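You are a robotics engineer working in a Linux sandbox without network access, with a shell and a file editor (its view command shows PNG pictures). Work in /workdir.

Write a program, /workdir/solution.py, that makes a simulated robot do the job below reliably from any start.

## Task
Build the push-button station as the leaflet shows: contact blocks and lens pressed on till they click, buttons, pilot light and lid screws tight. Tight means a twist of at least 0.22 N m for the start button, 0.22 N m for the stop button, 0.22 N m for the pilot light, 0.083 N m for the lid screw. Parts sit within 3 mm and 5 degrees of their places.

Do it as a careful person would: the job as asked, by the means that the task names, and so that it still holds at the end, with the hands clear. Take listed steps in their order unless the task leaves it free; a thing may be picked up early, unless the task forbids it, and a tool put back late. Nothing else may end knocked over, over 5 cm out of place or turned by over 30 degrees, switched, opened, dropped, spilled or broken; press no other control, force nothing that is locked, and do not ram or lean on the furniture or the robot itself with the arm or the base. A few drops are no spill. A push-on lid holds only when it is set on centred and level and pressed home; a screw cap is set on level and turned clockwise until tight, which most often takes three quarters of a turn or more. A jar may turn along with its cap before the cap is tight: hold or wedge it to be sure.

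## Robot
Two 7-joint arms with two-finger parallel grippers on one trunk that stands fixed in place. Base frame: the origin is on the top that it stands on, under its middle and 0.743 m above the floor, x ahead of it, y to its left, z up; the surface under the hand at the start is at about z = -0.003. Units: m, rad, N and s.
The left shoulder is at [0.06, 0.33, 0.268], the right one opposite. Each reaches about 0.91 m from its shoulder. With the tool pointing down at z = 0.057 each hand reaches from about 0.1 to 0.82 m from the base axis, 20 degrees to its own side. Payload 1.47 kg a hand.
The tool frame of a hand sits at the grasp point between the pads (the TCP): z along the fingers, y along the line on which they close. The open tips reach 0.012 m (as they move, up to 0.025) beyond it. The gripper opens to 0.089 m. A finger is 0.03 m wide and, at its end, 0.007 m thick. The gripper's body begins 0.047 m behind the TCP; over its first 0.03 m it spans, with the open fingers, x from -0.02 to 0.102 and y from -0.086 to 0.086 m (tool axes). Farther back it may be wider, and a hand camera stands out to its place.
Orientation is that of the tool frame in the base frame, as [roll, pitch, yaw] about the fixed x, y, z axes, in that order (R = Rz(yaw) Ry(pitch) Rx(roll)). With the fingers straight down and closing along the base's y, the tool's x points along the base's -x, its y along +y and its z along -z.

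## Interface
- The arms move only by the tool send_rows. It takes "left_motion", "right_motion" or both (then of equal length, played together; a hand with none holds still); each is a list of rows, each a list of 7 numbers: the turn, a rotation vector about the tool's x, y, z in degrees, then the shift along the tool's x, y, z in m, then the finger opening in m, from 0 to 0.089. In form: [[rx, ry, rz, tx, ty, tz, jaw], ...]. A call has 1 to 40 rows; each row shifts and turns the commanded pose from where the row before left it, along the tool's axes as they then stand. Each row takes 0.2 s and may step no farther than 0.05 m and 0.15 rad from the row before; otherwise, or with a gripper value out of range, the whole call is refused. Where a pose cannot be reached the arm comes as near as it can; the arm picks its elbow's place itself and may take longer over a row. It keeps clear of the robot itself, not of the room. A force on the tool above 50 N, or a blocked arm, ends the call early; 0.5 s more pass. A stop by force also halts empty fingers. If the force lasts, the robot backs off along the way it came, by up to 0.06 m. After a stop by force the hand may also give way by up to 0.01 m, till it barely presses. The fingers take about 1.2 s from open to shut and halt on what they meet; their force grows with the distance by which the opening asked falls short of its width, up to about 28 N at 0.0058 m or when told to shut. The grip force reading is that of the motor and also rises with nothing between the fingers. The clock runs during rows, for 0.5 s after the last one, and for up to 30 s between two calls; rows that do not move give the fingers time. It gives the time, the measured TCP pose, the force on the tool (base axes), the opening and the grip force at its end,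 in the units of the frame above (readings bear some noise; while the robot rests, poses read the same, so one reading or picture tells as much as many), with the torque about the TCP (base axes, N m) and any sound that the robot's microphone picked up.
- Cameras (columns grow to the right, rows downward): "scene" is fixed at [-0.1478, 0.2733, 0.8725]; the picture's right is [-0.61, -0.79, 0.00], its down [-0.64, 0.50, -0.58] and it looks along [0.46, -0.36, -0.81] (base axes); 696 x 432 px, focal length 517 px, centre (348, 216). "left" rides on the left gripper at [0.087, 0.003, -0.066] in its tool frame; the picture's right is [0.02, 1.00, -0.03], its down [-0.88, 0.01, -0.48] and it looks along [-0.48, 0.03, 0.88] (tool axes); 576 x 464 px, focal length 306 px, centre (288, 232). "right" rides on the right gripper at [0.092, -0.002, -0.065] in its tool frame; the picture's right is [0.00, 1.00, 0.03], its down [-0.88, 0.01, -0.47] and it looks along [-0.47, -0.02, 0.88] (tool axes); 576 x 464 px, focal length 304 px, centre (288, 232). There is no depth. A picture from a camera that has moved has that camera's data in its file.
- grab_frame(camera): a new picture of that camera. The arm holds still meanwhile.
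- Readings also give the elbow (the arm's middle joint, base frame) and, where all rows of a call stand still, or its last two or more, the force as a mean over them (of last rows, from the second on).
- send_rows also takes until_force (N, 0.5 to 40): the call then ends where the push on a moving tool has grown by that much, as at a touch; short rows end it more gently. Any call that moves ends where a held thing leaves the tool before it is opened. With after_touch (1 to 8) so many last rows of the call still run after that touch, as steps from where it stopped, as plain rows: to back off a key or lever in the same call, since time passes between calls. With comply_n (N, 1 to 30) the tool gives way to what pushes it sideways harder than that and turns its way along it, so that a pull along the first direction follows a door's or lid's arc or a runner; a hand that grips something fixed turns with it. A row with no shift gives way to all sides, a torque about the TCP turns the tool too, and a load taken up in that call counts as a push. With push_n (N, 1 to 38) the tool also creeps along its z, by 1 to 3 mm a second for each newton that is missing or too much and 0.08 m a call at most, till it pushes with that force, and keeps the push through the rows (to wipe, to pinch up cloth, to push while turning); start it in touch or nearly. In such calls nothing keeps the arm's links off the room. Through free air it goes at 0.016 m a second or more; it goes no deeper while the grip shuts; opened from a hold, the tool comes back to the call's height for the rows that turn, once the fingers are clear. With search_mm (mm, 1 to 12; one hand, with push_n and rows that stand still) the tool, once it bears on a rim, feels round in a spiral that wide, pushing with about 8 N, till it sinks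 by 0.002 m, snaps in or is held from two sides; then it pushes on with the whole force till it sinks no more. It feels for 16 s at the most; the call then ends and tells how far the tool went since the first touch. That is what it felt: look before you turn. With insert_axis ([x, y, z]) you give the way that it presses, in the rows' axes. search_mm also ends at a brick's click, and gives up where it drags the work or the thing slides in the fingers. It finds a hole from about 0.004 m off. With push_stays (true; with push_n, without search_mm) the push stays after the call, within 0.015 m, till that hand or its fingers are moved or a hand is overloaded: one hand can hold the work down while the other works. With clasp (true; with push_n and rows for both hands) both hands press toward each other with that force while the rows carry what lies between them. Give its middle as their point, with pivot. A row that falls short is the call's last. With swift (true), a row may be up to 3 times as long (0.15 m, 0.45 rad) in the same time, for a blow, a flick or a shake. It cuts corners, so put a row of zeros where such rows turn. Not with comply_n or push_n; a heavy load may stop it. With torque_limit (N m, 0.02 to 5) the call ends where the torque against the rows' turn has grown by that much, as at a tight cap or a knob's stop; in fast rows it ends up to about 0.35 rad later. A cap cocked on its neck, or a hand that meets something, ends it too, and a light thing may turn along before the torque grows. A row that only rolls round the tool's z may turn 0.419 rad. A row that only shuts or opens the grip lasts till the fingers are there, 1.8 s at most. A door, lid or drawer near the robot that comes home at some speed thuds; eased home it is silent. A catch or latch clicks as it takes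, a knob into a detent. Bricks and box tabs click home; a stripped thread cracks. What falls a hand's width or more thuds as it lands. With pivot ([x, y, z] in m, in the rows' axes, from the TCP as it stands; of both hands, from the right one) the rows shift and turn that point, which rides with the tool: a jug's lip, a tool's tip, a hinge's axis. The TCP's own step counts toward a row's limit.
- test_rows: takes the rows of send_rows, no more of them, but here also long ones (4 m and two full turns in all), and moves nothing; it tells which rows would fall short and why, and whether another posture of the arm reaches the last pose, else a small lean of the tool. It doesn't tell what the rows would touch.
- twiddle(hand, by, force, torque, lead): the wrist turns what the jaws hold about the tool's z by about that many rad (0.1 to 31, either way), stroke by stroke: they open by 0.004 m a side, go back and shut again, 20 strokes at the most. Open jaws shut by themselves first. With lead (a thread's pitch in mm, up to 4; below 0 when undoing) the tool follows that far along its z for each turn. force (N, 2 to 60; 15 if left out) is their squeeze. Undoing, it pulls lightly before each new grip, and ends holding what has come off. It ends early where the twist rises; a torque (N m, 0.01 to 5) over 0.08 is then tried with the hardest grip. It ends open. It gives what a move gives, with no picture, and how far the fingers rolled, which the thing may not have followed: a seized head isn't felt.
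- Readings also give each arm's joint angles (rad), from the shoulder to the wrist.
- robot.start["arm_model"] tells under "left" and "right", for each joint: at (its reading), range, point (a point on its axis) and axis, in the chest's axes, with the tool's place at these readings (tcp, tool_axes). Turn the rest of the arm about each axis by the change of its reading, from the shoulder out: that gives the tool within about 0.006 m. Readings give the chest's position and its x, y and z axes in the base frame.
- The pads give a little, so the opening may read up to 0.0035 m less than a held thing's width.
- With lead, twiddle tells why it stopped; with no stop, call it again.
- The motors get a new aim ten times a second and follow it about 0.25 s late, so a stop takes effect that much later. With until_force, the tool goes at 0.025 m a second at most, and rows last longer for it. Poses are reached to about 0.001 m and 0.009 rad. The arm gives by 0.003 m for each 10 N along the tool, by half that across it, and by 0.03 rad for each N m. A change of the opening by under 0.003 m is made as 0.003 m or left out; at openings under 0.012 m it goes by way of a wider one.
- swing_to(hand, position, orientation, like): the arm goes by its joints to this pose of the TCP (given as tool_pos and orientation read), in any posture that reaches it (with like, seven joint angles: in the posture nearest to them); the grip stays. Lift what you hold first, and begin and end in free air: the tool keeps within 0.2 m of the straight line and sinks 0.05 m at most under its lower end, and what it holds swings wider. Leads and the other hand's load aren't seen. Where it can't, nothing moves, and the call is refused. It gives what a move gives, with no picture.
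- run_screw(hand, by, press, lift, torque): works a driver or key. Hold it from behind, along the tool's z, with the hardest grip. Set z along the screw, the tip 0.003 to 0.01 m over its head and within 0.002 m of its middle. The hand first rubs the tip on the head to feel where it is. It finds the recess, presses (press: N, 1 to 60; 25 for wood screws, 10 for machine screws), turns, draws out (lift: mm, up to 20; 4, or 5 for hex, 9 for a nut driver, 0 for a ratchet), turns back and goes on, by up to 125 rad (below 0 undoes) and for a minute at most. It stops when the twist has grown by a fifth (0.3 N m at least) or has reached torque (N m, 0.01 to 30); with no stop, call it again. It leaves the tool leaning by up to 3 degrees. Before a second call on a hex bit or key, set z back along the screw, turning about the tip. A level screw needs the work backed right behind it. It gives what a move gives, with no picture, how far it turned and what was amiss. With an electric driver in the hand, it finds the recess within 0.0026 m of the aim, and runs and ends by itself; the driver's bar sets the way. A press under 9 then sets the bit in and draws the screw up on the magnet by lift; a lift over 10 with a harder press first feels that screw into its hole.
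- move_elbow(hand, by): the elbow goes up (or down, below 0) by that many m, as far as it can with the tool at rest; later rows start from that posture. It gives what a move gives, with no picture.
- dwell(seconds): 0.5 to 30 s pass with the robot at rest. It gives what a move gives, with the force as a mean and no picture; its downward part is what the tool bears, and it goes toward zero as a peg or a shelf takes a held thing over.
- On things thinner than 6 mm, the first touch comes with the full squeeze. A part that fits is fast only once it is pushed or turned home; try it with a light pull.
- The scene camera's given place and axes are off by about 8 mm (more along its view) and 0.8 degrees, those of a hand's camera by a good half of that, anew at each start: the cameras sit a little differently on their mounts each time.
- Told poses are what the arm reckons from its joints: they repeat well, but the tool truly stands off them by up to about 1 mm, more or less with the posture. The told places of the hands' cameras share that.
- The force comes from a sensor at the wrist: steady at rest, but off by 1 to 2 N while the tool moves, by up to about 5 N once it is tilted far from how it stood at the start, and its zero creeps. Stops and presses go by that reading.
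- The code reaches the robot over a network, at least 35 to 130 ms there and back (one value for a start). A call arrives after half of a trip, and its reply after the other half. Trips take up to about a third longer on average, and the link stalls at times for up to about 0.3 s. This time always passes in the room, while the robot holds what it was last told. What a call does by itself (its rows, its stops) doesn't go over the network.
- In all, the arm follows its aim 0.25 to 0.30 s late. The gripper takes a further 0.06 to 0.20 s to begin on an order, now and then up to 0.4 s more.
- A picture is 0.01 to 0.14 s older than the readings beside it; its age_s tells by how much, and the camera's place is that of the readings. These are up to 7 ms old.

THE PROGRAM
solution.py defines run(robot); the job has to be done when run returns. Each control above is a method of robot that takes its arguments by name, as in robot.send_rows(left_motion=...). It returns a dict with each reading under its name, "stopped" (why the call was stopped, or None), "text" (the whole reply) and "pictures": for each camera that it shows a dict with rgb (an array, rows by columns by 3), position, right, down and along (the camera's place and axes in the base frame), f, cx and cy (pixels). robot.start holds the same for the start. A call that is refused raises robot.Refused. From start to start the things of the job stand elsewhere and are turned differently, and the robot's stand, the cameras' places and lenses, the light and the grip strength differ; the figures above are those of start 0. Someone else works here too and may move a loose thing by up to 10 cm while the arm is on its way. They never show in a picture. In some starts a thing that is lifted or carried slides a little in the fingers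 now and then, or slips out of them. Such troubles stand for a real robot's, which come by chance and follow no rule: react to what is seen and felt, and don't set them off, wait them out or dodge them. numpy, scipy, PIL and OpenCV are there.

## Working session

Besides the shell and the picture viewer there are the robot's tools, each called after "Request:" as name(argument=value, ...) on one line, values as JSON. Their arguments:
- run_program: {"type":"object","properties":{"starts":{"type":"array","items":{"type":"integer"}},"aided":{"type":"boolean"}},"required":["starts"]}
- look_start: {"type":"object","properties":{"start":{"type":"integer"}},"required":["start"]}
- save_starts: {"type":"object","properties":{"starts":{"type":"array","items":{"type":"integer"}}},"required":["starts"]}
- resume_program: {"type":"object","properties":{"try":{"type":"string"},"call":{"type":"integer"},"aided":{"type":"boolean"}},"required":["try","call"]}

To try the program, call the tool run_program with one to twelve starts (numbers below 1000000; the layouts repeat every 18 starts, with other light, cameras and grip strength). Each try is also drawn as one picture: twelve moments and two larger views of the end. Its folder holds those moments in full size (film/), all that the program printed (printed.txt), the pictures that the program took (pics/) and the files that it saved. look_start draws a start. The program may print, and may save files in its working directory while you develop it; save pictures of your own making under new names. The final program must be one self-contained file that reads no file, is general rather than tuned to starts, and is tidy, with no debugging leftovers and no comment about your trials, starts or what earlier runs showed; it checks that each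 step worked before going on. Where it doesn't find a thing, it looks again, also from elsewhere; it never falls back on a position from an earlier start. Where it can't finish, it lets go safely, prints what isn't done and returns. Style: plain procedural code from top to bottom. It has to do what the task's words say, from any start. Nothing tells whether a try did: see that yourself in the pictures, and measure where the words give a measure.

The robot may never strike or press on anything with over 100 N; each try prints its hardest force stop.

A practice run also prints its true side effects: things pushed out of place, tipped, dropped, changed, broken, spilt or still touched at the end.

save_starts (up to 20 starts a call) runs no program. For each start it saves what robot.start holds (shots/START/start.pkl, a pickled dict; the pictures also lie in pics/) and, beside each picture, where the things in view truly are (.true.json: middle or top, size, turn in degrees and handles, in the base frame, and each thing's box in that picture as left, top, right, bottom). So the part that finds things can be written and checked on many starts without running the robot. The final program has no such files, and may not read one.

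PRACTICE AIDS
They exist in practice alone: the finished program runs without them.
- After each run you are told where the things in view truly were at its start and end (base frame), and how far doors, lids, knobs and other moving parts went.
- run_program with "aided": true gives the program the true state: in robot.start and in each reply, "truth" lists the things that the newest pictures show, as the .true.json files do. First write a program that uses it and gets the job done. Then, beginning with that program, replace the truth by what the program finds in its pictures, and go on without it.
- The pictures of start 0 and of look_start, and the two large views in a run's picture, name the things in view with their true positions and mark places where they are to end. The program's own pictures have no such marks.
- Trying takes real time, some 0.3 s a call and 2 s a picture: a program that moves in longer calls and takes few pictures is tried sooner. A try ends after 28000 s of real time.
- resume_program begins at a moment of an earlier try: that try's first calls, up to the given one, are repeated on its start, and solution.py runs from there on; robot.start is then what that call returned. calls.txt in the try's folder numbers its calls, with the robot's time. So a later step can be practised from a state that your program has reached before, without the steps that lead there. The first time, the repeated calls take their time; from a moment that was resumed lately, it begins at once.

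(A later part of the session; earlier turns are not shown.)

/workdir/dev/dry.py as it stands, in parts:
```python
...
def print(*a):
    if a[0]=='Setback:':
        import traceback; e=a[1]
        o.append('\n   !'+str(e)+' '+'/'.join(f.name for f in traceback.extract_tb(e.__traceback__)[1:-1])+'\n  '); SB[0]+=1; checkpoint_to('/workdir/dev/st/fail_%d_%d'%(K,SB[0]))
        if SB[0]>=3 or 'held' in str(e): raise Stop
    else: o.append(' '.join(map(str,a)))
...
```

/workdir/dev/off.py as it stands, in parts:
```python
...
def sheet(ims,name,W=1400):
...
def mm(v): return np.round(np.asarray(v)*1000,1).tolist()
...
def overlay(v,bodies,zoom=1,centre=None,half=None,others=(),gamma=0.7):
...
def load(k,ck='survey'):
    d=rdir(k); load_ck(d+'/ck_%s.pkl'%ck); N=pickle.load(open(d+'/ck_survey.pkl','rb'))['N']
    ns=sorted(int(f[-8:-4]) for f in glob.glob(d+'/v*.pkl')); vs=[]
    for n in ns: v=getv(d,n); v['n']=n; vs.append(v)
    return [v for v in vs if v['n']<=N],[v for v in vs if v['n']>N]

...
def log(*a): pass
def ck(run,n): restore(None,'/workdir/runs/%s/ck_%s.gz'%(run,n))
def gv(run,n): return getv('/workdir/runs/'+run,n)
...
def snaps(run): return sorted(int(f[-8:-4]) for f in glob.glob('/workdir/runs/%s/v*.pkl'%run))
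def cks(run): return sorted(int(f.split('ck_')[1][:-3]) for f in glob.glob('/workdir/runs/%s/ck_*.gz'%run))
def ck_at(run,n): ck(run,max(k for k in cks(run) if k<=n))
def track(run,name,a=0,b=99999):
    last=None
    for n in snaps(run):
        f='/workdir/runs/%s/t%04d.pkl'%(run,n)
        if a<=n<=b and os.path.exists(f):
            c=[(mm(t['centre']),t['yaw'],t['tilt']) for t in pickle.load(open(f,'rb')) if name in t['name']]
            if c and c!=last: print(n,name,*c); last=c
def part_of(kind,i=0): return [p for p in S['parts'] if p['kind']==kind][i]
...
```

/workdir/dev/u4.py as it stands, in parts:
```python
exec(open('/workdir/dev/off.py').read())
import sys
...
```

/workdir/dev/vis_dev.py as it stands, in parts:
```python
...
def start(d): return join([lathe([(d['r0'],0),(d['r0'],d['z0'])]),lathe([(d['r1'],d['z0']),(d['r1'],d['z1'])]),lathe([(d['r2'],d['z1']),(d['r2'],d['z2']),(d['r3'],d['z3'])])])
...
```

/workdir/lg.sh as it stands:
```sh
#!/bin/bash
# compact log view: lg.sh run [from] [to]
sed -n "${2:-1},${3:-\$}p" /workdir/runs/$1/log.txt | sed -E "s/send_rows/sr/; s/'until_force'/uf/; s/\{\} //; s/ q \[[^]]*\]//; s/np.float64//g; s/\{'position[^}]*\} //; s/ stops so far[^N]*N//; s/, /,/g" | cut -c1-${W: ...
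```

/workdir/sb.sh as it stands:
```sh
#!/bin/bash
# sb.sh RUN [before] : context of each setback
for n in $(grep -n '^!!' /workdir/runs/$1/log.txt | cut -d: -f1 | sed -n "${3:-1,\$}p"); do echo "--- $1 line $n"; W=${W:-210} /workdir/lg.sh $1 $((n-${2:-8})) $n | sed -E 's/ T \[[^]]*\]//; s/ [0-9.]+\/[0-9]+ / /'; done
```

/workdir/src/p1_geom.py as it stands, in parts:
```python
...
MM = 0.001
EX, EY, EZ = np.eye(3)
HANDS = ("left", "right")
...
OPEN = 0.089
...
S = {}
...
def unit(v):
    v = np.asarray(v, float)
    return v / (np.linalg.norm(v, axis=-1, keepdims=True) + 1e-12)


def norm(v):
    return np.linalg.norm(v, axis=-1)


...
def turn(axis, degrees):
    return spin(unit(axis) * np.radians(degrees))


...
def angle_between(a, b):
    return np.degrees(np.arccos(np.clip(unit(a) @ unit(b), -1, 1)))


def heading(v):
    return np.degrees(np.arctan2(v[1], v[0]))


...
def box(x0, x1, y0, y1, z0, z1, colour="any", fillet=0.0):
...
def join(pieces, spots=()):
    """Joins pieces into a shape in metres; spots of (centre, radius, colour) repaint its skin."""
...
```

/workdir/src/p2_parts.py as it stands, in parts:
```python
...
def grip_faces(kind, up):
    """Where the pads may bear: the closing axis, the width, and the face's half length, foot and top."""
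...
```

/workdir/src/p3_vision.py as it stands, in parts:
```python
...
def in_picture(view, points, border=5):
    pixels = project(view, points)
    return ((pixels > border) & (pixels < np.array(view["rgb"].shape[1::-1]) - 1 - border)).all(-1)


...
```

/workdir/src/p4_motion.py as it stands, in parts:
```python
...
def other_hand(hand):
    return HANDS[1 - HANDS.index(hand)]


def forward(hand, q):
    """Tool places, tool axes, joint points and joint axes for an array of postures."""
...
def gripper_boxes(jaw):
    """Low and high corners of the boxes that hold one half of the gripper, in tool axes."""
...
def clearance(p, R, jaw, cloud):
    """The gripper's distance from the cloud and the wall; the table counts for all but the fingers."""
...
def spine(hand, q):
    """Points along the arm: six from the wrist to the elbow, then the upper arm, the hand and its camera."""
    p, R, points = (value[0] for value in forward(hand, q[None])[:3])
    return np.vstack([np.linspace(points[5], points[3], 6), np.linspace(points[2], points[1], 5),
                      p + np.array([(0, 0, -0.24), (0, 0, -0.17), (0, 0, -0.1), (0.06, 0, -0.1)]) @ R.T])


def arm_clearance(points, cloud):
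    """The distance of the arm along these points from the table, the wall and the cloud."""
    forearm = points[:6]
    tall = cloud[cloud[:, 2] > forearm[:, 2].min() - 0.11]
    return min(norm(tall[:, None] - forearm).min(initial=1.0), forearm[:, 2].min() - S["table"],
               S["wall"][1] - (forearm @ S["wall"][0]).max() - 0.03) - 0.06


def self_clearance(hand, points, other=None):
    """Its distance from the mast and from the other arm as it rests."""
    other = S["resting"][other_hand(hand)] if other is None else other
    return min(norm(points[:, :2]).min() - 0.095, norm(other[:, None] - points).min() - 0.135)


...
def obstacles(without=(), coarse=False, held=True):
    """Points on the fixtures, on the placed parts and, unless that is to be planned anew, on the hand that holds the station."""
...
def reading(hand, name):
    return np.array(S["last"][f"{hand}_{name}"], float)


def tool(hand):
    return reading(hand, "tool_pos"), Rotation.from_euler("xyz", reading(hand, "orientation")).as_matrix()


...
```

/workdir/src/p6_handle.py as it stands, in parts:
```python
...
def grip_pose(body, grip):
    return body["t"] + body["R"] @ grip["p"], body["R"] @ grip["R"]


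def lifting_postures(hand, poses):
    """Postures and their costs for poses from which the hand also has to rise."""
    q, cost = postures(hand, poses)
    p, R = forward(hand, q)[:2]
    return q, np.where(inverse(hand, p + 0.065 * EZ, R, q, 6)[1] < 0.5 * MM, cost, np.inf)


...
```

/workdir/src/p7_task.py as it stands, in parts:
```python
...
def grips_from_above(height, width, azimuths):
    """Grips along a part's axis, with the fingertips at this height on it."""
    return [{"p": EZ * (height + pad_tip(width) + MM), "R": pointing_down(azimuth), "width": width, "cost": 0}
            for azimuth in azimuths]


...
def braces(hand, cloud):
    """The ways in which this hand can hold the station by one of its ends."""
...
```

```bash
cd /workdir && ./lg.sh 046_start38 876 927 | cut -c1-190; grep -n "^==" runs/046_start35/log.txt | sed -n '18,26p'
```

```text
   # refit box [0.4,0.6,-0.2] 0.0 0.72
639 1114.2/1331 sr r 1 [218.3,-81.4,110.8] F [-0.5,-0.1,-0.5] T [0.05,-0.07,0.01] w 0.0496 g 27.2
640 1115.7/1333 sr r 3 {uf: 7.0} [218.4,-81.4,88.8] F [-0.6,-0.1,-0.6] T [0.06,-0.08,0.01] w 0.0496 g 27.7
641 1117.8/1336 sr r 8 {uf: 4.0} [218.0,-81.5,83.6] F [0.2,-0.1,-0.2] T [0.06,0.01,0.0] w 0.0496 g 27.4 stopped in row 8 (right hand): TOUCH
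   # over white plate [0.0,-0.2,-0.2] 
642 1118.9/1338 sr r 1 [218.0,-81.5,83.6] F [0.0,-0.1,-0.6] T [0.06,0.0,0.0] w 0.0561 g 0.1
643 1120.3/1339 sr r 4 [217.8,-81.2,143.8] F [-0.3,-0.6,-1.0] T [0.13,-0.04,0.01] w 0.0561 g 0.0
644 snap right 1339
   # over white plate [0.1,-0.0,-0.7] seen
   # sits white plate True 1 0.49
   # TRUE [('button box b',[230.0,-28.0,28.0],-100.0,0),('white legend',[218.0,-81.0,62.0],-100.0,0)]
CHECKPOINT 644
== install start button cpu 192
   # plancpu 1.3
   # take start button 1.92 right [433.0,-293.9,16.3] grip [0.0,0.0,41.0] w 31.9 lean 0 0 to 150
645 1124.3/1343 swing_to r 0 [432.6,-293.5,105.2] F [-0.3,0.0,-0.3] T [0.04,-0.05,0.01] w 0.0561 g 0.1
646 1125.5/1343 sr r 1 [432.6,-293.5,105.2] F [-0.4,0.0,-0.6] T [0.03,-0.06,0.01] w 0.0439 g 0.0
647 snap right 1344
   # refit start button [0.1,0.5,-0.1] -1.8 0.59
648 1126.5/1345 sr r 1 [433.0,-293.2,86.3] F [-0.2,0.0,-0.5] T [0.04,-0.03,0.01] w 0.0439 g 0.1
649 1129.5/1346 sr r 5 {uf: 7.0} [433.5,-293.5,45.1] F [-0.4,-0.4,-0.6] T [0.09,-0.05,0.01] w 0.0439 g 0.1
650 1131.0/1347 sr r 5 {uf: 4.0} [433.4,-293.5,40.3] F [-0.2,-0.1,-0.4] T [0.05,-0.02,0.01] w 0.0439 g 0.0
651 1132.4/1348 sr r 1 [433.3,-293.5,40.3] F [-0.2,0.0,-0.4] T [0.03,-0.03,0.01] w 0.032 g 27.7
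652 1133.6/1350 sr r 3 [433.4,-293.4,90.4] F [-0.4,-0.1,-1.2] T [0.04,-0.06,0.01] w 0.032 g 28.6
653 1135.6/1352 swing_to r 0 [243.5,25.2,134.5] F [0.0,-0.4,-0.8] T [0.09,0.0,0.01] w 0.032 g 28.7
654 snap right 1352
   # inhand start button [0.1,0.2,0.2] [0.0,-0.5,0.0] 0.44
   # refit box [0.6,0.1,0.0] 0.0 0.7
655 1136.7/1354 sr r 1 [244.3,24.1,117.8] F [-0.1,-0.5,-0.5] T [0.11,-0.01,0.01] w 0.032 g 27.9
656 1137.7/1355 sr r 2 {uf: 7.0} [244.7,24.2,107.0] F [-0.4,-0.1,-0.9] T [0.05,-0.05,0.01] w 0.032 g 28.2
657 1141.1/1360 sr r 14 {uf: 4.0} [244.7,24.5,94.7] F [-0.7,-0.2,1.1] T [-0.06,-0.04,-0.01] w 0.032 g 28.0
   # over start button [-0.1,0.1,3.8] 
658 1142.2/1362 sr r 1 [244.6,24.5,93.7] F [-0.3,-0.3,-0.4] T [0.07,-0.05,0.01] w 0.0384 g 0.1
659 1144.4/1363 sr r 7 [244.5,24.2,94.2] F [0.0,-0.2,-0.6] T [0.06,0.0,0.01] w 0.0384 g 0.0
660 1145.6/1365 sr r 1 [244.7,24.2,94.2] F [-0.4,-0.2,-0.6] T [0.07,-0.04,0.01] w 0.032 g 27.9
661 1146.4/1367 sr r 1 [244.9,24.7,94.1] F [-1.9,-2.6,6.3] T [-0.02,0.0,0.01] w 0.032 g 28.1
662 1155.3/1396 sr r 26 {'torque_limit': 0.08} [245.2,24.5,92.9] F [1.1,-0.7,2.2] T [0.05,0.0,0.04] w 0.032 g 28.0
663 1156.1/1398 sr r 1 [245.1,24.5,92.9] F [-0.1,0.2,0.1] T [0.06,-0.04,0.0] w 0.032 g 28.0
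664 1157.1/1400 sr r 1 [245.0,24.4,92.8] F [0.2,-0.1,-0.5] T [0.05,0.03,0.01] w 0.0394 g 0.1
665 1160.5/1402 sr r 14 [245.0,24.0,92.9] F [-0.1,-0.4,-0.5] T [0.1,-0.01,0.0] w 0.0394 g 0.2
666 1161.8/1404 sr r 1 [245.2,24.0,93.0] F [0.1,0.1,-0.1] T [0.05,0.0,0.02] w 0.032 g 28.0
667 1162.6/1406 sr r 1 [245.4,24.5,93.0] F [-1.2,-2.5,6.3] T [0.06,0.04,0.01] w 0.032 g 27.7
668 1171.2/1433 sr r 26 {'torque_limit': 0.08} [245.0,24.4,91.6] F [-0.1,1.1,1.9] T [-0.01,0.02,0.03] w 0.032 g 27.9
669 1172.0/1435 sr r 1 [245.0,24.1,91.6] F [0.2,0.2,0.0] T [0.08,0.01,0.01] w 0.032 g 27.9
670 1173.1/1438 sr r 1 [244.9,24.1,91.5] F [-0.1,-0.3,-0.5] T [0.08,-0.02,0.0] w 0.0394 g 0.1
671 1174.3/1438 sr r 3 [244.3,23.8,152.2] F [0.0,-0.3,-0.7] T [0.08,0.0,0.01] w 0.0394 g 0.1
672 snap right 1439
   # over start button [-0.4,-0.2,0.1] seen
   # sits start button True 1 0.64
   # TRUE [('button box b',[231.0,-27.0,28.0],-100.0,0),('start button',[245.0,24.0,67.0],-92.0,0)]
CHECKPOINT 672
== install pilot button cpu 194
750:== place_station  cpu 198
752:== install lid cpu 199
785:== install green plate cpu 200
814:== install red plate cpu 205
844:== install white plate cpu 206
903:== install start button cpu 211
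944:== install pilot button cpu 213
984:== tighten_button start button cpu 217
1047:== tighten_button pilot button cpu 218
```

```bash
cd /workdir && export OMP_NUM_THREADS=1 OPENBLAS_NUM_THREADS=1 && cat > dev/sv.py <<'E'
exec(open('/workdir/dev/off.py').read())
# sv.py RUN from to [scale] : sheet of raw views
run=sys.argv[1]; ck_at(run,max(int(sys.argv[2]),cks(run)[0])); sc=float(sys.argv[4]) if len(sys.argv)>4 else 0.8
ims=[]
for n in snaps(run):
    if int(sys.argv[2])<=n<=int(sys.argv[3]):
        im=overlay(gv(run,n),[],sc); cv2.putText(im,str(n),(5,20),0,0.6,(255,255,0),2); ims.append(im)
sheet(ims,'a')
E
python dev/sv.py 046_start38 623 700
```

```text
(no output)
```

View /workdir/v/a.png

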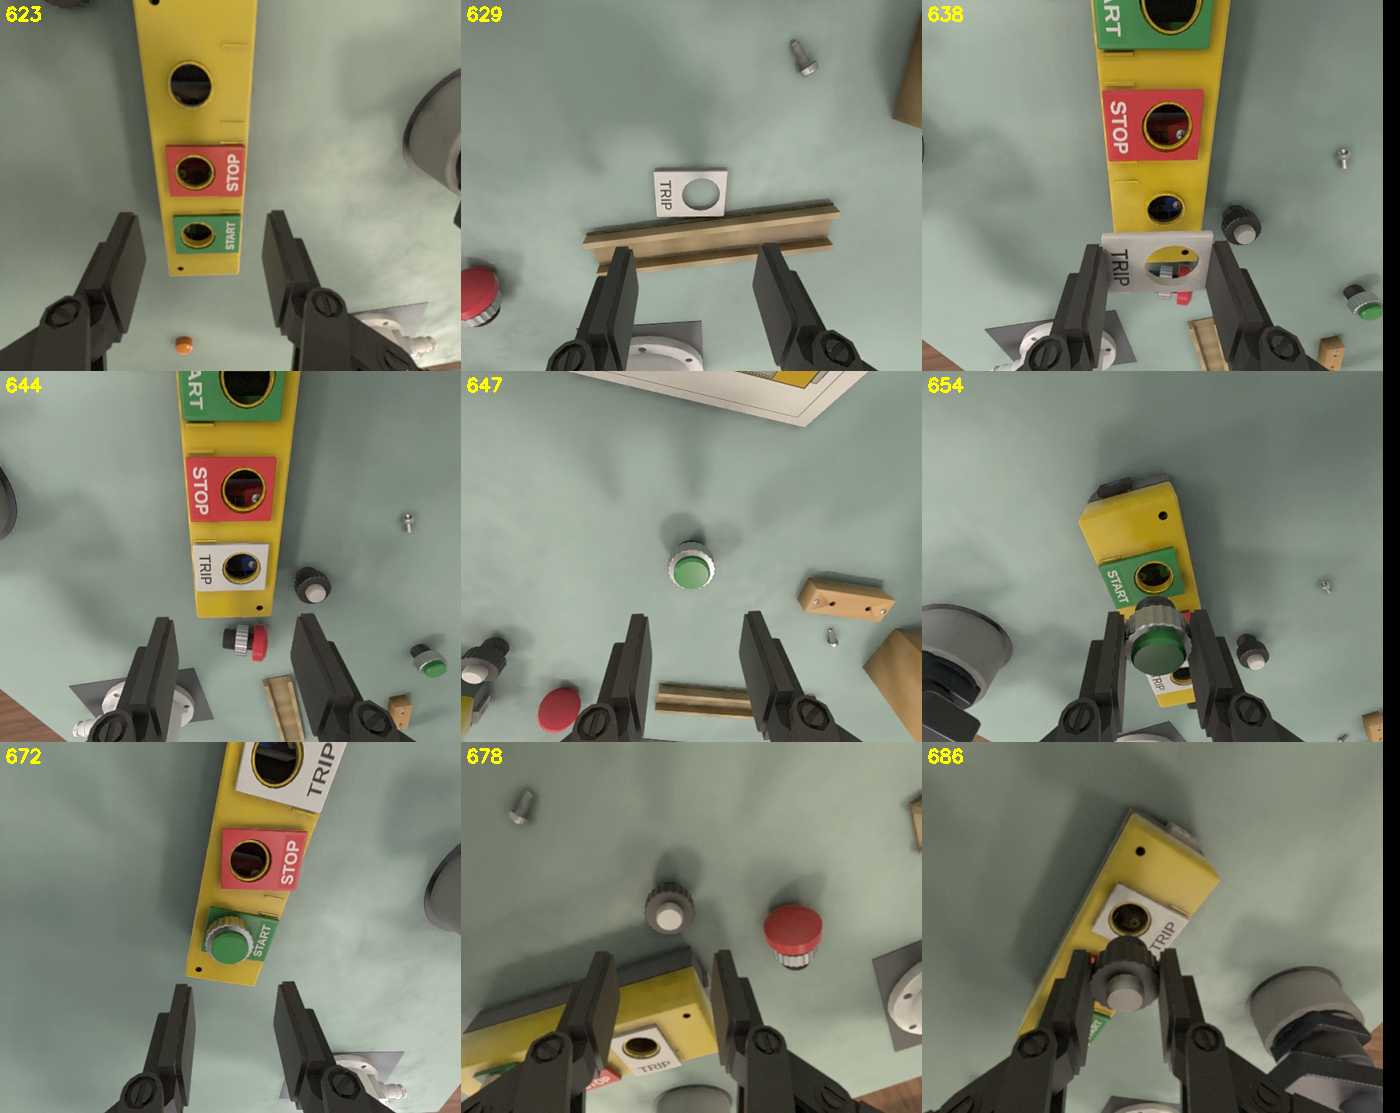

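```bash
cd /workdir && ./sb.sh 046_start40 14 '5,7' | cut -c1-200; grep -n "^==\|# brace" runs/046_start40/log.txt | sed -n '26,44p' | cut -c1-100
```

```text
--- 046_start40 line 1212
836 snap left 1834
   # over pilot button [0.9,0.8,0.4] seen
   # sits pilot button True 1 0.7
   # TRUE [('button box b',[220.0,-95.0,18.0],-101.0,0),('pilot light',[214.0,-143.0,56.0],-22.0,0)]
CHECKPOINT 836
== tighten_button start button cpu 217
837 sr l 2 [214.8,-141.6,184.4] F [0.7,0.5,-1.4] w 0.0356 g 0.2
838 swing_to l 0 [180.6,-23.0,141.9] F [0.4,0.3,-1.4] w 0.0356 g 0.0
839 swing_to l 0 [239.0,5.1,184.5] F [0.0,-0.3,-1.6] w 0.0356 g 0.2
840 sr l 3 [239.7,4.9,95.0] F [0.0,0.0,-1.3] w 0.0356 g 0.1
841 sr l 1 [238.5,5.5,95.3] F [-0.2,-0.1,-1.5] w 0.0725 g 0.1
842 snap left 1840
   # refit box [0.5,-0.3,-0.0] -0.2 0.67
843 sr l 7 {uf: 8} [239.3,5.1,41.3] F [-0.3,-0.1,0.2] w 0.0725 g 0.1 stopped in row 7 (left hand): TOUCH
!! Setback: the holding hand met something
--- 046_start40 line 1223
842 snap left 1840
   # refit box [0.5,-0.3,-0.0] -0.2 0.67
843 sr l 7 {uf: 8} [239.3,5.1,41.3] F [-0.3,-0.1,0.2] w 0.0725 g 0.1 stopped in row 7 (left hand): TOUCH
!! Setback: the holding hand met something
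CHECKPOINT 843
== tighten_button start button cpu 218
844 sr r 1 [136.7,-762.6,348.0] F [0.1,-0.1,0.8] w 0.0364 g 0.0
845 sr l 1 [239.3,5.1,41.5] F [-0.3,-0.3,-1.4] w 0.0885 g 0.2
846 sr l 3 [239.2,5.2,101.5] F [0.1,-0.1,-1.6] w 0.0885 g 0.0
847 sr l 1 [240.1,4.4,96.1] F [0.1,-0.2,-1.4] w 0.0885 g 0.0
848 sr l 1 [239.9,4.4,95.9] F [0.1,-0.2,-1.6] w 0.0725 g 0.0
849 snap left 1849
   # refit box [-0.0,-0.0,-0.0] -0.0 0.7
850 sr l 7 {uf: 8} [240.2,4.1,41.4] F [-0.1,0.0,-1.2] w 0.0725 g 0.0 stopped in row 7 (left hand): TOUCH
!! Setback: the holding hand met something
--- 046_start40 line 1320
CHECKPOINT 926
== tighten_button start button cpu 220
927 swing_to r 0 [398.7,-410.1,255.7] F [0.3,-0.3,1.1] w 0.0356 g 0.1
928 swing_to r 0 [137.6,-763.0,348.0] F [0.5,-0.2,0.8] w 0.0356 g 0.0
929 sr l 1 [237.0,-6.3,42.3] F [0.4,0.4,-1.4] w 0.0717 g 0.1
930 sr l 3 [236.9,-6.2,102.9] F [0.7,0.6,-1.3] w 0.0717 g 0.0
931 sr l 2 [237.3,-6.0,143.8] F [0.4,0.2,-1.2] w 0.0717 g 0.0
932 swing_to l 0 [191.2,28.3,100.7] F [0.4,0.0,-1.5] w 0.0717 g 0.0
933 swing_to l 0 [238.7,4.3,143.5] F [0.1,-0.3,-1.4] w 0.0717 g 0.1
934 sr l 2 [239.3,4.0,96.0] F [0.0,-0.2,-1.4] w 0.0717 g 0.0
935 sr l 1 [238.3,4.2,96.0] F [0.2,-0.2,-1.2] w 0.0717 g 0.1
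936 snap left 2232
   # refit box [0.7,1.4,-0.1] -0.1 0.69
937 sr l 7 {uf: 8} [239.7,5.0,41.5] F [0.1,0.1,-0.8] w 0.0717 g 0.1 stopped in row 7 (left hand): TOUCH
!! Setback: the holding hand met something
1238:   # brace left [-89.2, 0.0, 48.6] 3.5 16 cpu 0.9
1307:== tighten_button start button cpu 220
1322:== tighten_button start button cpu 221
1333:== tighten_button start button cpu 222
1344:== tighten_button start button cpu 223
1355:== tighten_button start button cpu 223
1366:== tighten_button start button cpu 224
1377:== tighten_button start button cpu 225
1388:== tighten_button start button cpu 226
1400:== park  cpu 227
```

```bash
cd /workdir && export OMP_NUM_THREADS=1 OPENBLAS_NUM_THREADS=1 && python dev/sv.py 046_start40 830 960
```

```text
(no output)
```

View /workdir/v/a.png

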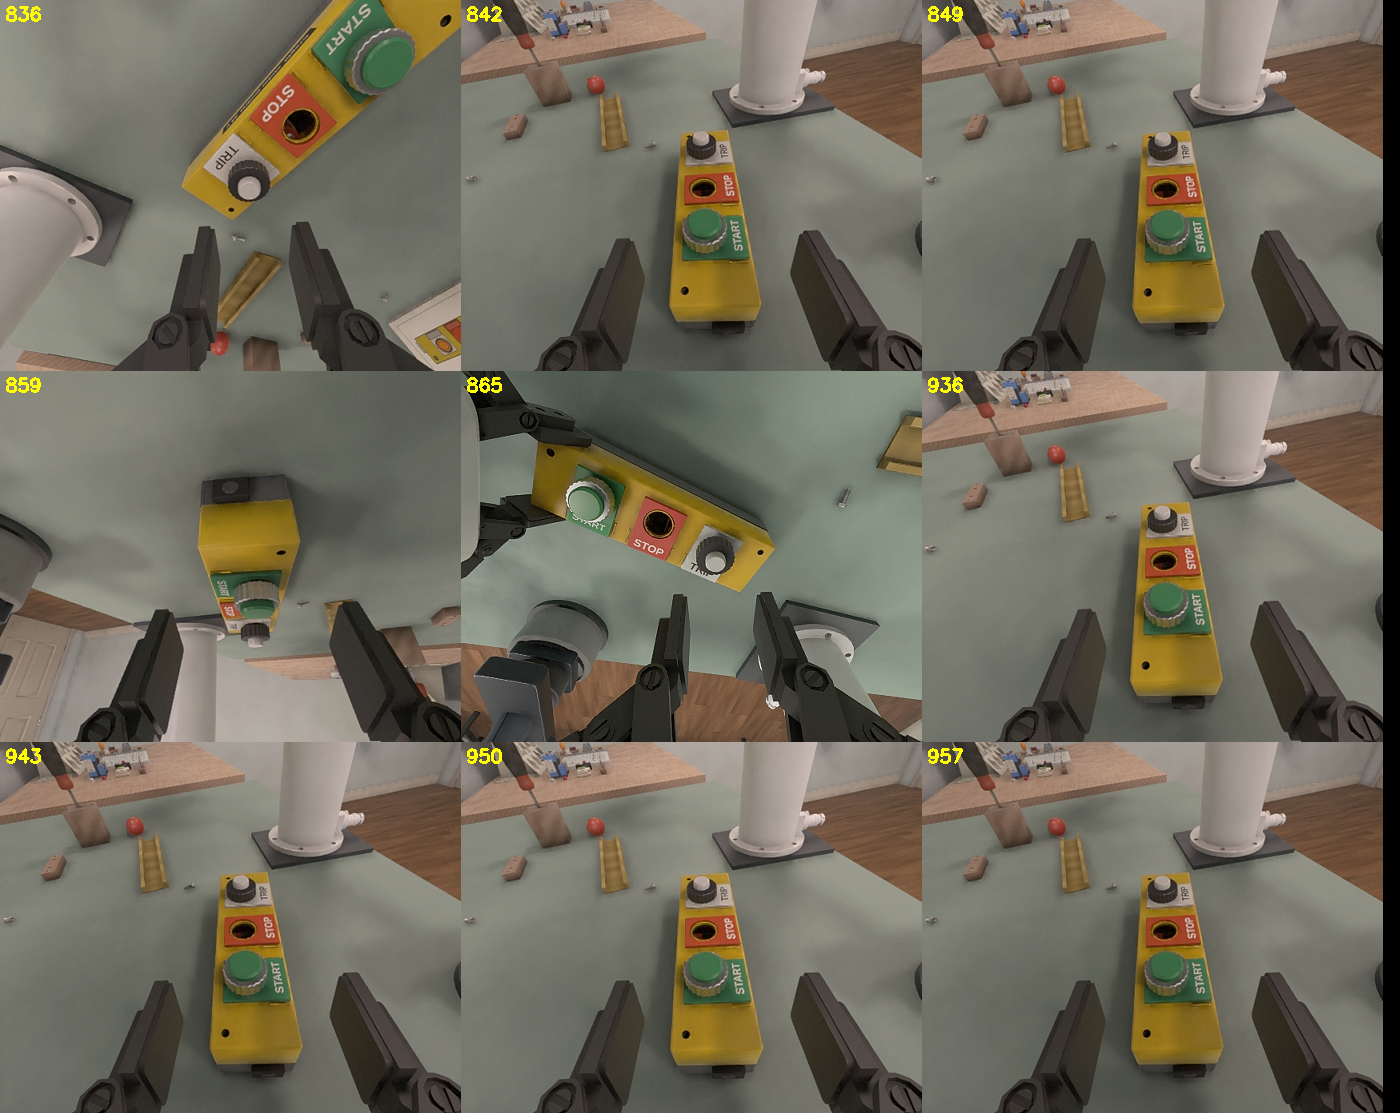

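```bash
cd /workdir && export OMP_NUM_THREADS=1 OPENBLAS_NUM_THREADS=1 && grep -E "^(843|850|937|944|951|958) " runs/046_start40/log.txt | cut -c1-220; grep -h "# brace" runs/046_start*/log.txt | awk '{print $3,$4,$6}' | sort | uniq -c | sort -k4 | head -40 | tr '\n' ';'; cat > /tmp/a.py <<'E'
exec(open('/workdir/dev/off.py').read())
ck('046_start40',843)
q=reading('left','joint angles'); p,R=tool('left'); print(q,mm(p),angle_between(R[:,2],-EZ),S['table'],S['scale'])
print(mm(spine('left',q)))
print(mm(forward('left',q[None])[2][0]), forward('left',q[None])[3][0].round(2))
print(mm(S['brace']['pose'][0]))
E
python /tmp/a.py; ls runs/046_start40/film
```

```text
843 1502.2/1843 send_rows l 7 {'until_force': 8} [239.3, 5.1, 41.3] F [-0.3, -0.1, 0.2] T [-0.03, 0.03, 0.08] w 0.0725 g 0.1 q [1.19, 0.57, -0.68, 2.74, 1.96, 1.7, -3.06] stopped in row 7 (left hand): TOUCH
850 1511.4/1852 send_rows l 7 {'until_force': 8} [240.2, 4.1, 41.4] F [-0.1, 0.0, -1.2] T [-0.21, 0.03, 0.06] w 0.0725 g 0.0 q [1.21, 0.57, -0.69, 2.73, 1.97, 1.7, -3.05] stopped in row 7 (left hand): TOUCH
937 1638.6/2234 send_rows l 7 {'until_force': 8} [239.7, 5.0, 41.5] F [0.1, 0.1, -0.8] T [-0.15, 0.03, 0.03] w 0.0717 g 0.1 q [1.2, 0.57, -0.69, 2.74, 1.96, 1.7, -3.06] stopped in row 7 (left hand): TOUCH
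944 1648.6/2244 send_rows l 6 {'until_force': 8} [240.3, 5.9, 41.9] F [0.1, -0.2, -0.9] T [-0.14, 0.03, 0.03] w 0.0728 g 0.0 q [1.22, 0.58, -0.71, 2.74, 1.97, 1.71, -3.05] stopped in row 6 (left hand): TOUCH
951 1657.8/2251 send_rows l 7 {'until_force': 8} [240.0, 5.1, 41.4] F [0.0, -0.4, -1.2] T [-0.19, 0.02, 0.04] w 0.0728 g 0.0 q [1.23, 0.58, -0.71, 2.74, 1.97, 1.72, -3.05] stopped in row 7 (left hand): TOUCH
958 1667.2/2260 send_rows l 7 {'until_force': 8} [240.9, 5.6, 41.1] F [0.2, -0.3, -1.2] T [-0.18, 0.03, 0.01] w 0.0728 g 0.0 q [1.22, 0.58, -0.71, 2.73, 1.97, 1.72, -3.05] stopped in row 7 (left hand): TOUCH
      1 left [-89.2, 48.6];      1 left [-90.8, 49.1];      1 left [-92.4, 49.5];      1 right [92.4, 49.5];      1 left [-95.5, 50.3];      1 right [95.5, 50.3];      1 left [-96.0, 50.5];      1 right [96.0, 50.5];      1 left [98.0, 51.0];      1 right [-98.0, 51.0];      1 left [-99.9, 51.5];      1 right [99.9, 51.5];      1 left [-101.0, 51.7];      1 right [101.0, 51.7];      1 left [-93.9, 52.1];      1 right [93.9, 52.1];      1 left [-95.4, 52.6];      1 right [98.5, 53.7];      1 left [-99.0, 53.9];      1 left [-100.2, 54.3];      1 left [100.9, 54.5];      1 left [-101.8, 54.8];      1 left [-102.8, 55.1];      1 left [-103.9, 55.5];      3 left [-105.3, 60.5];      3 left [-100.0, 61.9];      3 left [-103.0, 63.6];      5 left [-104.6, 64.5];      3 left [105.2, 64.9];      5 left [-106.1, 65.4];      3 left [-108.1, 66.5];[ 1.194  0.567 -0.681  2.735  1.962  1.696 -3.058] [239.3, 5.1, 41.3] 77.80768427969775 -0.006354935099861094 0.9354965500943734
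[[276.1, 227.5, 167.6], [253.1, 214.7, 232.8], [230.2, 202.0, 297.9], [207.2, 189.2, 363.1], [184.3, 176.5, 428.2], [161.4, 163.7, 493.4], [118.0, 183.6, 515.3], [103.5, 220.2, 453.5], [89.1, 256.8, 391.7], [74.6, 293.4, 329.9], [60.1, 330.0, 268.1], [284.1, 235.6, 92.2], [271.2, 168.4, 77.4], [258.2, 101.2, 62.5], [255.7, 88.8, 121.2]]
[[60.1, 330.0, 268.1], [60.1, 330.0, 268.1], [118.0, 183.6, 515.3], [161.4, 163.7, 493.4], [276.1, 227.5, 167.6], [276.1, 227.5, 167.6], [267.5, 149.0, 73.1]] [[ 0.    0.   -1.  ]
 [ 0.93  0.37  0.  ]
 [-0.2   0.5  -0.84]
 [ 0.53  0.78  0.34]
 [-0.15 -0.31  0.94]
 [-0.97  0.21 -0.08]
 [ 0.19  0.96  0.21]]
[238.9, 5.1, 35.3]
00_0s.png
01_38s.png
02_112s.png
03_197s.png
04_272s.png
05_419s.png
06_579s.png
07_896s.png
08_1049s.png
09_1227s.png
10_1511s.png
11_1717s.png
```

View /workdir/runs/046_start40/film.png

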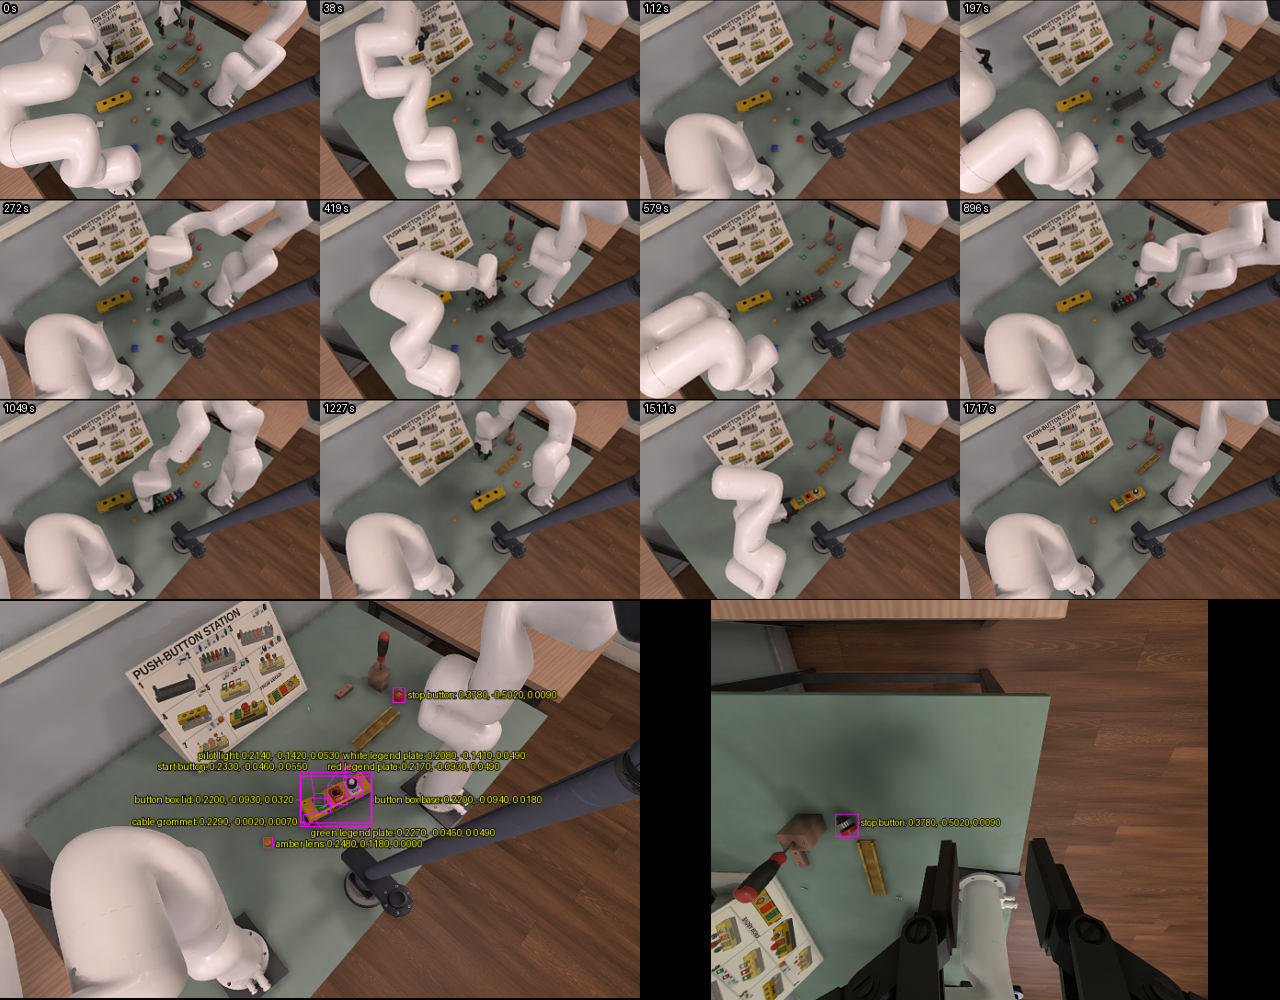

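```bash
cd /workdir && export OMP_NUM_THREADS=1 OPENBLAS_NUM_THREADS=1 && grep -E "^(841|843|845|848|850|935|937|939|942|944|946|949|951|953) " runs/046_start40/log.txt | cut -c1-130 | sed -E 's/ [0-9.]+\/[0-9]+ send_rows//'; cat > /tmp/a.py <<'E'
exec(open('/workdir/dev/off.py').read())
track('046_start40','lens')
ck('046_start40',836)
part=part_of('start button')
print(mm(part_of('lens')['t']))
cloud=obstacles([S['base']],held=False)
for h in HANDS:
    for o in braces(h,cloud): print(h,mm(o['p']),round(angle_between(o['R'][:,2],-EZ)),round(o['cost'],1))
width, _, foot = grip_faces(part["kind"], EZ)[0][1:4]
width = width * MM * S["scale"]
for hand in HANDS:
  for g in grips_from_above(max(foot - 1, 19) * MM * S["scale"], width, range(0, 360, 30)):
    p,R=grip_pose(part,g)
    poses = [(p, R @ turn(EZ, angle)) for angle in (0, 45, 90)]
    qs, costs = lifting_postures(hand, poses)
    spines = [spine(hand, q) for q in qs]
    print(hand,round(heading(R[:,0])),costs.round(1),np.ptp(qs,axis=0).max().round(1),[mm(np.min([(clearance(p, R, 0.045, o["cloud"]), arm_clearance(points, o["cloud"]),self_clearance(hand, points, o["spine"])) for points, (p, R) in zip(spines, poses)],0).round(3)) for o in braces(other_hand(hand),cloud)])
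E
python /tmp/a.py | sed 's/\.0,/,/g;s/\.0\]/]/g'
```

```text
841 l 1 {} [238.5, 5.5, 95.3] F [-0.2, -0.1, -1.5] T [-0.22, 0.03, 0.07] w 0.0725 g 0.1 q [0.5, 0.18, -0.05,
843 l 7 {'until_force': 8} [239.3, 5.1, 41.3] F [-0.3, -0.1, 0.2] T [-0.03, 0.03, 0.08] w 0.0725 g 0.1 q [1.
845 l 1 {} [239.3, 5.1, 41.5] F [-0.3, -0.3, -1.4] T [-0.2, 0.04, 0.07] w 0.0885 g 0.2 q [1.19, 0.57, -0.68,
848 l 1 {} [239.9, 4.4, 95.9] F [0.1, -0.2, -1.6] T [-0.23, 0.05, 0.03] w 0.0725 g 0.0 q [1.27, 0.25, -0.79,
850 l 7 {'until_force': 8} [240.2, 4.1, 41.4] F [-0.1, 0.0, -1.2] T [-0.21, 0.03, 0.06] w 0.0725 g 0.0 q [1.
935 l 1 {} [238.3, 4.2, 96.0] F [0.2, -0.2, -1.2] T [-0.18, 0.03, 0.01] w 0.0717 g 0.1 q [0.62, 0.18, -0.16,
937 l 7 {'until_force': 8} [239.7, 5.0, 41.5] F [0.1, 0.1, -0.8] T [-0.15, 0.03, 0.03] w 0.0717 g 0.1 q [1.2
939 l 1 {} [239.7, 5.0, 41.6] F [0.1, 0.0, -1.6] T [-0.24, 0.04, 0.03] w 0.0888 g 0.0 q [1.2, 0.57, -0.68, 2
942 l 1 {} [239.6, 5.5, 94.7] F [0.0, 0.1, -1.4] T [-0.22, 0.04, 0.05] w 0.0728 g 0.1 q [1.27, 0.26, -0.8, 2
944 l 6 {'until_force': 8} [240.3, 5.9, 41.9] F [0.1, -0.2, -0.9] T [-0.14, 0.03, 0.03] w 0.0728 g 0.0 q [1.
946 l 1 {} [240.0, 5.8, 41.9] F [0.1, -0.2, -1.3] T [-0.18, 0.04, 0.02] w 0.0888 g 0.0 q [1.22, 0.58, -0.7, 
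949 l 1 {} [239.3, 5.1, 95.3] F [-0.2, -0.2, -1.1] T [-0.17, 0.02, 0.06] w 0.0728 g 0.0 q [1.3, 0.27, -0.83,
951 l 7 {'until_force': 8} [240.0, 5.1, 41.4] F [0.0, -0.4, -1.2] T [-0.19, 0.02, 0.04] w 0.0728 g 0.0 q [1.
953 l 1 {} [239.8, 5.2, 41.4] F [-0.3, -0.4, -1.4] T [-0.21, 0.02, 0.08] w 0.0888 g 0.0 q [1.23, 0.59, -0.71
[248.9, 111.9, -5.8]
left [-89.2, 0, 48.6] 25 1.5
left [-92.3, 0, 51.5] 35 1.8
left [-99.6, 0, 45.1] 68 4.9
left [-100.6, 0, 41.7] 78 8.8
right [-89.2, 0, 48.6] 25 0.5
right [-92.3, 0, 51.5] 35 0.8
right [-99.6, 0, 45.1] 68 3.2
right [-100.6, 0, 41.7] 78 4.4
left -101 [0.  0.1 0.2] 1.6 [[-4, -43, -93], [-4, -51, -116], [-4, -49, -112], [-4, -45, -92]]
left -71 [0.  0.1 0.1] 1.6 [[-4, -43, -93], [-4, -51, -116], [-4, -49, -112], [-4, -45, -92]]
left -41 [0.  0.  0.1] 1.6 [[-4, -43, -93], [-4, -51, -116], [-4, -49, -112], [-4, -46, -92]]
left -11 [0.1 0.  0. ] 1.6 [[-4, -43, -93], [-4, -51, -116], [-4, -49, -112], [-4, -46, -92]]
left 19 [0.1 0.1 0. ] 1.6 [[-4, -43, -93], [-4, -51, -116], [-4, -49, -112], [-4, -46, -92]]
left 49 [0.2 0.1 0. ] 1.6 [[-4, -43, -93], [-4, -51, -116], [-4, -49, -112], [-4, -46, -92]]
left 79 [0.2 0.1 0.1] 1.6 [[-4, -43, -93], [-4, -51, -116], [-4, -49, -112], [-4, -46, -92]]
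left 109 [inf 0.2 0.1] 1.5 [[-4, -47, -94], [-4, -52, -116], [-4, -49, -112], [-4, -46, -95]]
left 139 [0.4 0.6 0.2] 5.5 [[-4, -43, -93], [-4, -51, -116], [-4, -49, -112], [-4, -46, -92]]
left 169 [0.2 1.9 0.2] 5.5 [[-4, -43, -93], [-4, -51, -116], [-4, -49, -112], [-4, -45, -92]]
left -161 [0.1 0.2 inf] 5.4 [[-4, -47, -94], [-4, -52, -116], [-4, -49, -112], [-4, -45, -95]]
left -131 [0.1 0.2 0.4] 1.6 [[-4, -43, -93], [-4, -51, -116], [-4, -49, -112], [-4, -45, -92]]
right -101 [0.6 0.4 0.2] 5.5 [[-4, 86, -22], [-4, 102, 6], [-4, 197, 82], [8, 137, 73]]
right -71 [0.2 2.2 0.2] 5.4 [[-4, 83, -22], [-4, 100, 6], [-4, 195, 88], [7, 133, 73]]
right -41 [0.1 0.2 1.9] 5.5 [[-4, 86, -22], [-4, 102, 6], [-4, 197, 88], [8, 137, 73]]
right -11 [0.1 0.2 0.6] 1.6 [[-4, 86, -22], [-4, 102, 6], [-4, 197, 88], [8, 137, 73]]
right 19 [0.1 0.1 0.2] 1.6 [[-4, 86, -34], [-4, 102, -11], [-4, 197, 68], [5, 137, 73]]
right 49 [0.  0.1 0.1] 1.6 [[-4, 86, -64], [-4, 102, -40], [-4, 197, 44], [-4, 137, 68]]
right 79 [0.  0.  0.1] 1.6 [[-4, 86, -80], [-4, 102, -54], [-4, 197, 33], [-4, 137, 58]]
right 109 [0.1 0.  0.1] 1.6 [[-4, 86, -75], [-4, 102, -50], [-4, 197, 36], [-4, 137, 60]]
right 139 [0.1 0.1 0. ] 1.6 [[-4, 86, -77], [-4, 102, -51], [-4, 197, 36], [-4, 137, 58]]
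right 169 [0.2 0.1 0. ] 1.6 [[-4, 86, -80], [-4, 102, -54], [-4, 197, 33], [-4, 137, 58]]
right -161 [0.2 0.1 0.1] 1.6 [[-4, 86, -68], [-4, 102, -42], [-4, 197, 42], [-4, 137, 60]]
right -131 [1.9 0.2 0.1] 1.6 [[-4, 86, -38], [-4, 102, -14], [-4, 197, 66], [7, 137, 73]]
```

```bash
cd /workdir && export OMP_NUM_THREADS=1 OPENBLAS_NUM_THREADS=1 && cat > dev/u5.py <<'E'
exec(open('/workdir/dev/off.py').read())
import re
zs=np.array([-60,-80,-100,-120,-140,-160,-200,-250])*MM; rows=[]
for d in sorted(glob.glob('runs/04[456]_start*')):
    run=d[5:]
    if not cks(run): continue
    ck(run,cks(run)[0])
    for l in open(d+'/log.txt'):
        m=re.match(r'(\d+) \S+ (\w+) ([lr]) \d+ {.*} (\[[^]]*\]) F .* q (\[[^]]*\])(.*)',l)
        if not m: continue
        p=np.array(eval(m.group(4)))*MM
        if p[2]>0.06: continue
        h='left' if m.group(3)=='l' else 'right'; R=forward(h,np.array([eval(m.group(5))]))[1][0]
        if R[2,0]>0.5:
            rows.append(((p[2]-S['level'][h]+zs*R[2,2])/R[2,0],run,m.group(1),'TOUCH' in l))
rows.sort(key=lambda r:r[0][2])
for r in rows[:14]: print((r[0]*1000).round().tolist(),*r[1:])
ck('046_start40',836)
st=pickle.load(open('runs/046_start40/start.pkl','rb')); S['last']=st
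ims=[]
for run in ('046_start40','046_start36','046_start47','046_start44'):
    ck(run,cks(run)[0]); st=pickle.load(open('runs/%s/start.pkl'%run,'rb')); S['last']=st
    p,R=tool('right'); b={'kind':'x','scale':1.0,'t':p,'R':R,'shape':join([box(lo[0],hi[0],-hi[1],hi[1],lo[2],hi[2]) for lo,hi in gripper_boxes(OPEN)[3:]/MM])}
    for n in snaps(run)[:4]:
        v=gv(run,n)
        if in_picture(v,p-0.1*R[:,2]): ims.append(overlay(v,[b],1.2))
sheet(ims[:4],'a'); print(len(ims))
E
python dev/u5.py
```

```text
[48.0, 54.0, 60.0, 66.0, 72.0, 78.0, 91.0, 106.0] 044_start27 95 False
[47.0, 53.0, 60.0, 67.0, 73.0, 80.0, 93.0, 109.0] 045_start18 212 True
[47.0, 54.0, 60.0, 66.0, 73.0, 79.0, 92.0, 108.0] 044_start27 94 True
[47.0, 54.0, 60.0, 67.0, 73.0, 80.0, 93.0, 109.0] 045_start28 196 True
[47.0, 54.0, 60.0, 67.0, 73.0, 80.0, 93.0, 109.0] 045_start28 197 False
[47.0, 54.0, 60.0, 67.0, 74.0, 80.0, 94.0, 111.0] 045_start33 357 False
[47.0, 54.0, 60.0, 67.0, 74.0, 80.0, 94.0, 111.0] 046_start48 295 True
[47.0, 54.0, 60.0, 67.0, 74.0, 80.0, 94.0, 111.0] 046_start48 296 False
[47.0, 54.0, 60.0, 67.0, 74.0, 81.0, 95.0, 112.0] 046_start36 182 True
[47.0, 54.0, 60.0, 67.0, 74.0, 80.0, 93.0, 110.0] 045_start18 211 False
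[47.0, 54.0, 61.0, 67.0, 74.0, 81.0, 94.0, 111.0] 046_start40 370 True
[47.0, 54.0, 61.0, 67.0, 74.0, 81.0, 94.0, 111.0] 046_start40 371 False
[47.0, 54.0, 61.0, 67.0, 74.0, 81.0, 95.0, 112.0] 046_start36 183 False
[48.0, 54.0, 61.0, 67.0, 73.0, 80.0, 93.0, 108.0] 045_start30 289 TrueTraceback (most recent call last):
  File "/workdir/dev/u5.py", line 27, in <module>
    sheet(ims[:4],'a'); print(len(ims))
    ~~~~~^^^^^^^^^^^^^
  File "<string>", line 24, in sheet
ValueError: max() iterable argument is empty
```

```bash
cd /workdir && export OMP_NUM_THREADS=1 OPENBLAS_NUM_THREADS=1 && for x in "046_start48 295" "046_start36 182" "046_start40 370" "045_start28 196"; do set -- $x; grep -E -B2 -A1 "^$2 " runs/$1/log.txt | cut -c1-135 | sed -E 's/ [0-9.]+\/[0-9]+ send_rows//'; done; cat > /tmp/a.py <<'E'
exec(open('/workdir/dev/off.py').read())
import re
ims=[]
for d in sorted(glob.glob('runs/046_start*')):
    run=d[5:]; ck(run,cks(run)[0]); q={}; c=0
    for l in open(d+'/log.txt'):
        m=re.match(r'(\d+) \S+ (\w+) ([lr]) .* q (\[[^]]*\])(.*)',l)
        if m: q['left' if m.group(3)=='l' else 'right']=np.array([eval(m.group(4))])
        m=re.match(r'(\d+) snap (\w+)',l)
        if m and len(q)==2 and c<1:
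            o=other_hand(m.group(2)); p,R=(x[0] for x in forward(o,q[o])[:2]); p1=forward(m.group(2),q[m.group(2)])[0][0]
            if norm(p-p1)>0.5: continue
            v=gv(run,int(m.group(1))); P=p-0.12*R[:,2]-0.05*R[:,0]; ray=unit(v['c']-P)@R
            if in_picture(v,P,30) and ray[0]<0.35:
                b={'kind':'x','scale':1.0,'t':p,'R':R,'shape':join([box(lo[0],hi[0],-hi[1],hi[1],lo[2],hi[2]) for lo,hi in gripper_boxes(OPEN)[3:]/MM])}
                ims.append(overlay(v,[b],2,P,110)); c+=1; print(run,m.group(1),ray.round(2))
sheet(ims[:6],'a'); print(len(ims))
E
python /tmp/a.py
```

```text
   # inhand white block [-0.0, -0.1, -0.0] [-0.0, 0.7, 0.0] 0.42
294 r 4 {'until_force': 7.0} [428.6, -241.7, 22.9] F [0.1, -0.1, 0.2] T [-0.06, 0.02, 0.02] w 0.0343 g 27.5 q [-0.3
295 r 8 {'until_force': 4.0} [428.2, -241.3, 21.3] F [-0.2, -0.1, -0.2] T [0.02, 0.0, -0.02] w 0.0343 g 28.4 q [-0.
296 r 1 {} [428.2, -241.3, 21.3] F [0.0, 0.1, -0.5] T [0.04, 0.01, 0.0] w 0.0437 g 0.1 q [-0.38, 0.59, 0.05, 2.29, 
   # inhand red block [-1.4, -0.0, 0.5] [0.0, 0.7, -0.0] 0.56
181 l 4 {'until_force': 7.0} [379.5, -197.6, 25.7] F [0.2, -0.2, 0.9] T [0.14, -0.07, -0.03] w 0.0353 g 27.6 q [0.5
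182 l 7 {'until_force': 4.0} [380.1, -197.6, 22.6] F [-1.5, -0.3, 3.7] T [0.33, -0.22, 0.1] w 0.0353 g 27.7 q [0.59
183 l 1 {} [380.1, -196.5, 22.6] F [0.0, -0.2, 1.0] T [0.13, -0.08, 0.01] w 0.0443 g 0.1 q [0.59, 0.89, 0.13, 1.71,
   # inhand blue block [0.1, -0.0, 0.1] [-0.1, 0.6, 0.0] 0.53
369 l 4 {'until_force': 7.0} [426.7, -83.7, 21.4] F [0.0, -0.4, 0.6] T [-0.05, 0.03, 0.03] w 0.0336 g 27.8 q [1.27,
370 l 8 {'until_force': 4.0} [426.9, -84.2, 19.1] F [0.3, 0.3, 1.5] T [-0.13, 0.07, 0.05] w 0.0336 g 28.0 q [1.27, 
371 l 1 {} [426.8, -84.1, 19.1] F [0.3, -0.1, 0.6] T [-0.06, 0.04, 0.06] w 0.0428 g 0.0 q [1.27, 1.29, -0.12, 0.94,
   # inhand red block [-0.0, 0.0, -0.0] [-0.0, -0.2, 0.0] 0.1
195 l 4 {'until_force': 7.0} [511.7, 254.6, 17.7] F [-0.1, 1.1, -0.2] T [-0.04, 0.01, 0.0] w 0.0374 g 27.8 q [-0.38
196 l 7 {'until_force': 4.0} [511.3, 254.1, 16.9] F [-1.2, 1.5, 2.4] T [0.25, 0.07, 0.12] w 0.0374 g 28.3 q [-0.38,
197 l 1 {} [511.3, 254.2, 16.9] F [-0.4, 1.0, 0.0] T [-0.03, -0.01, 0.06] w 0.0474 g 0.0 q [-0.38, 0.76, 0.07, 1.99
046_start34 1111 [-0.74  0.55 -0.39]
046_start35 1074 [-0.85  0.4  -0.33]
046_start36 987 [-0.77  0.6  -0.23]
046_start37 998 [-0.67  0.58 -0.47]
046_start38 1036 [-0.73  0.57 -0.38]
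046_start44 1061 [-0.74  0.48 -0.46]
046_start47 998 [-0.77  0.5  -0.4 ]
7
```

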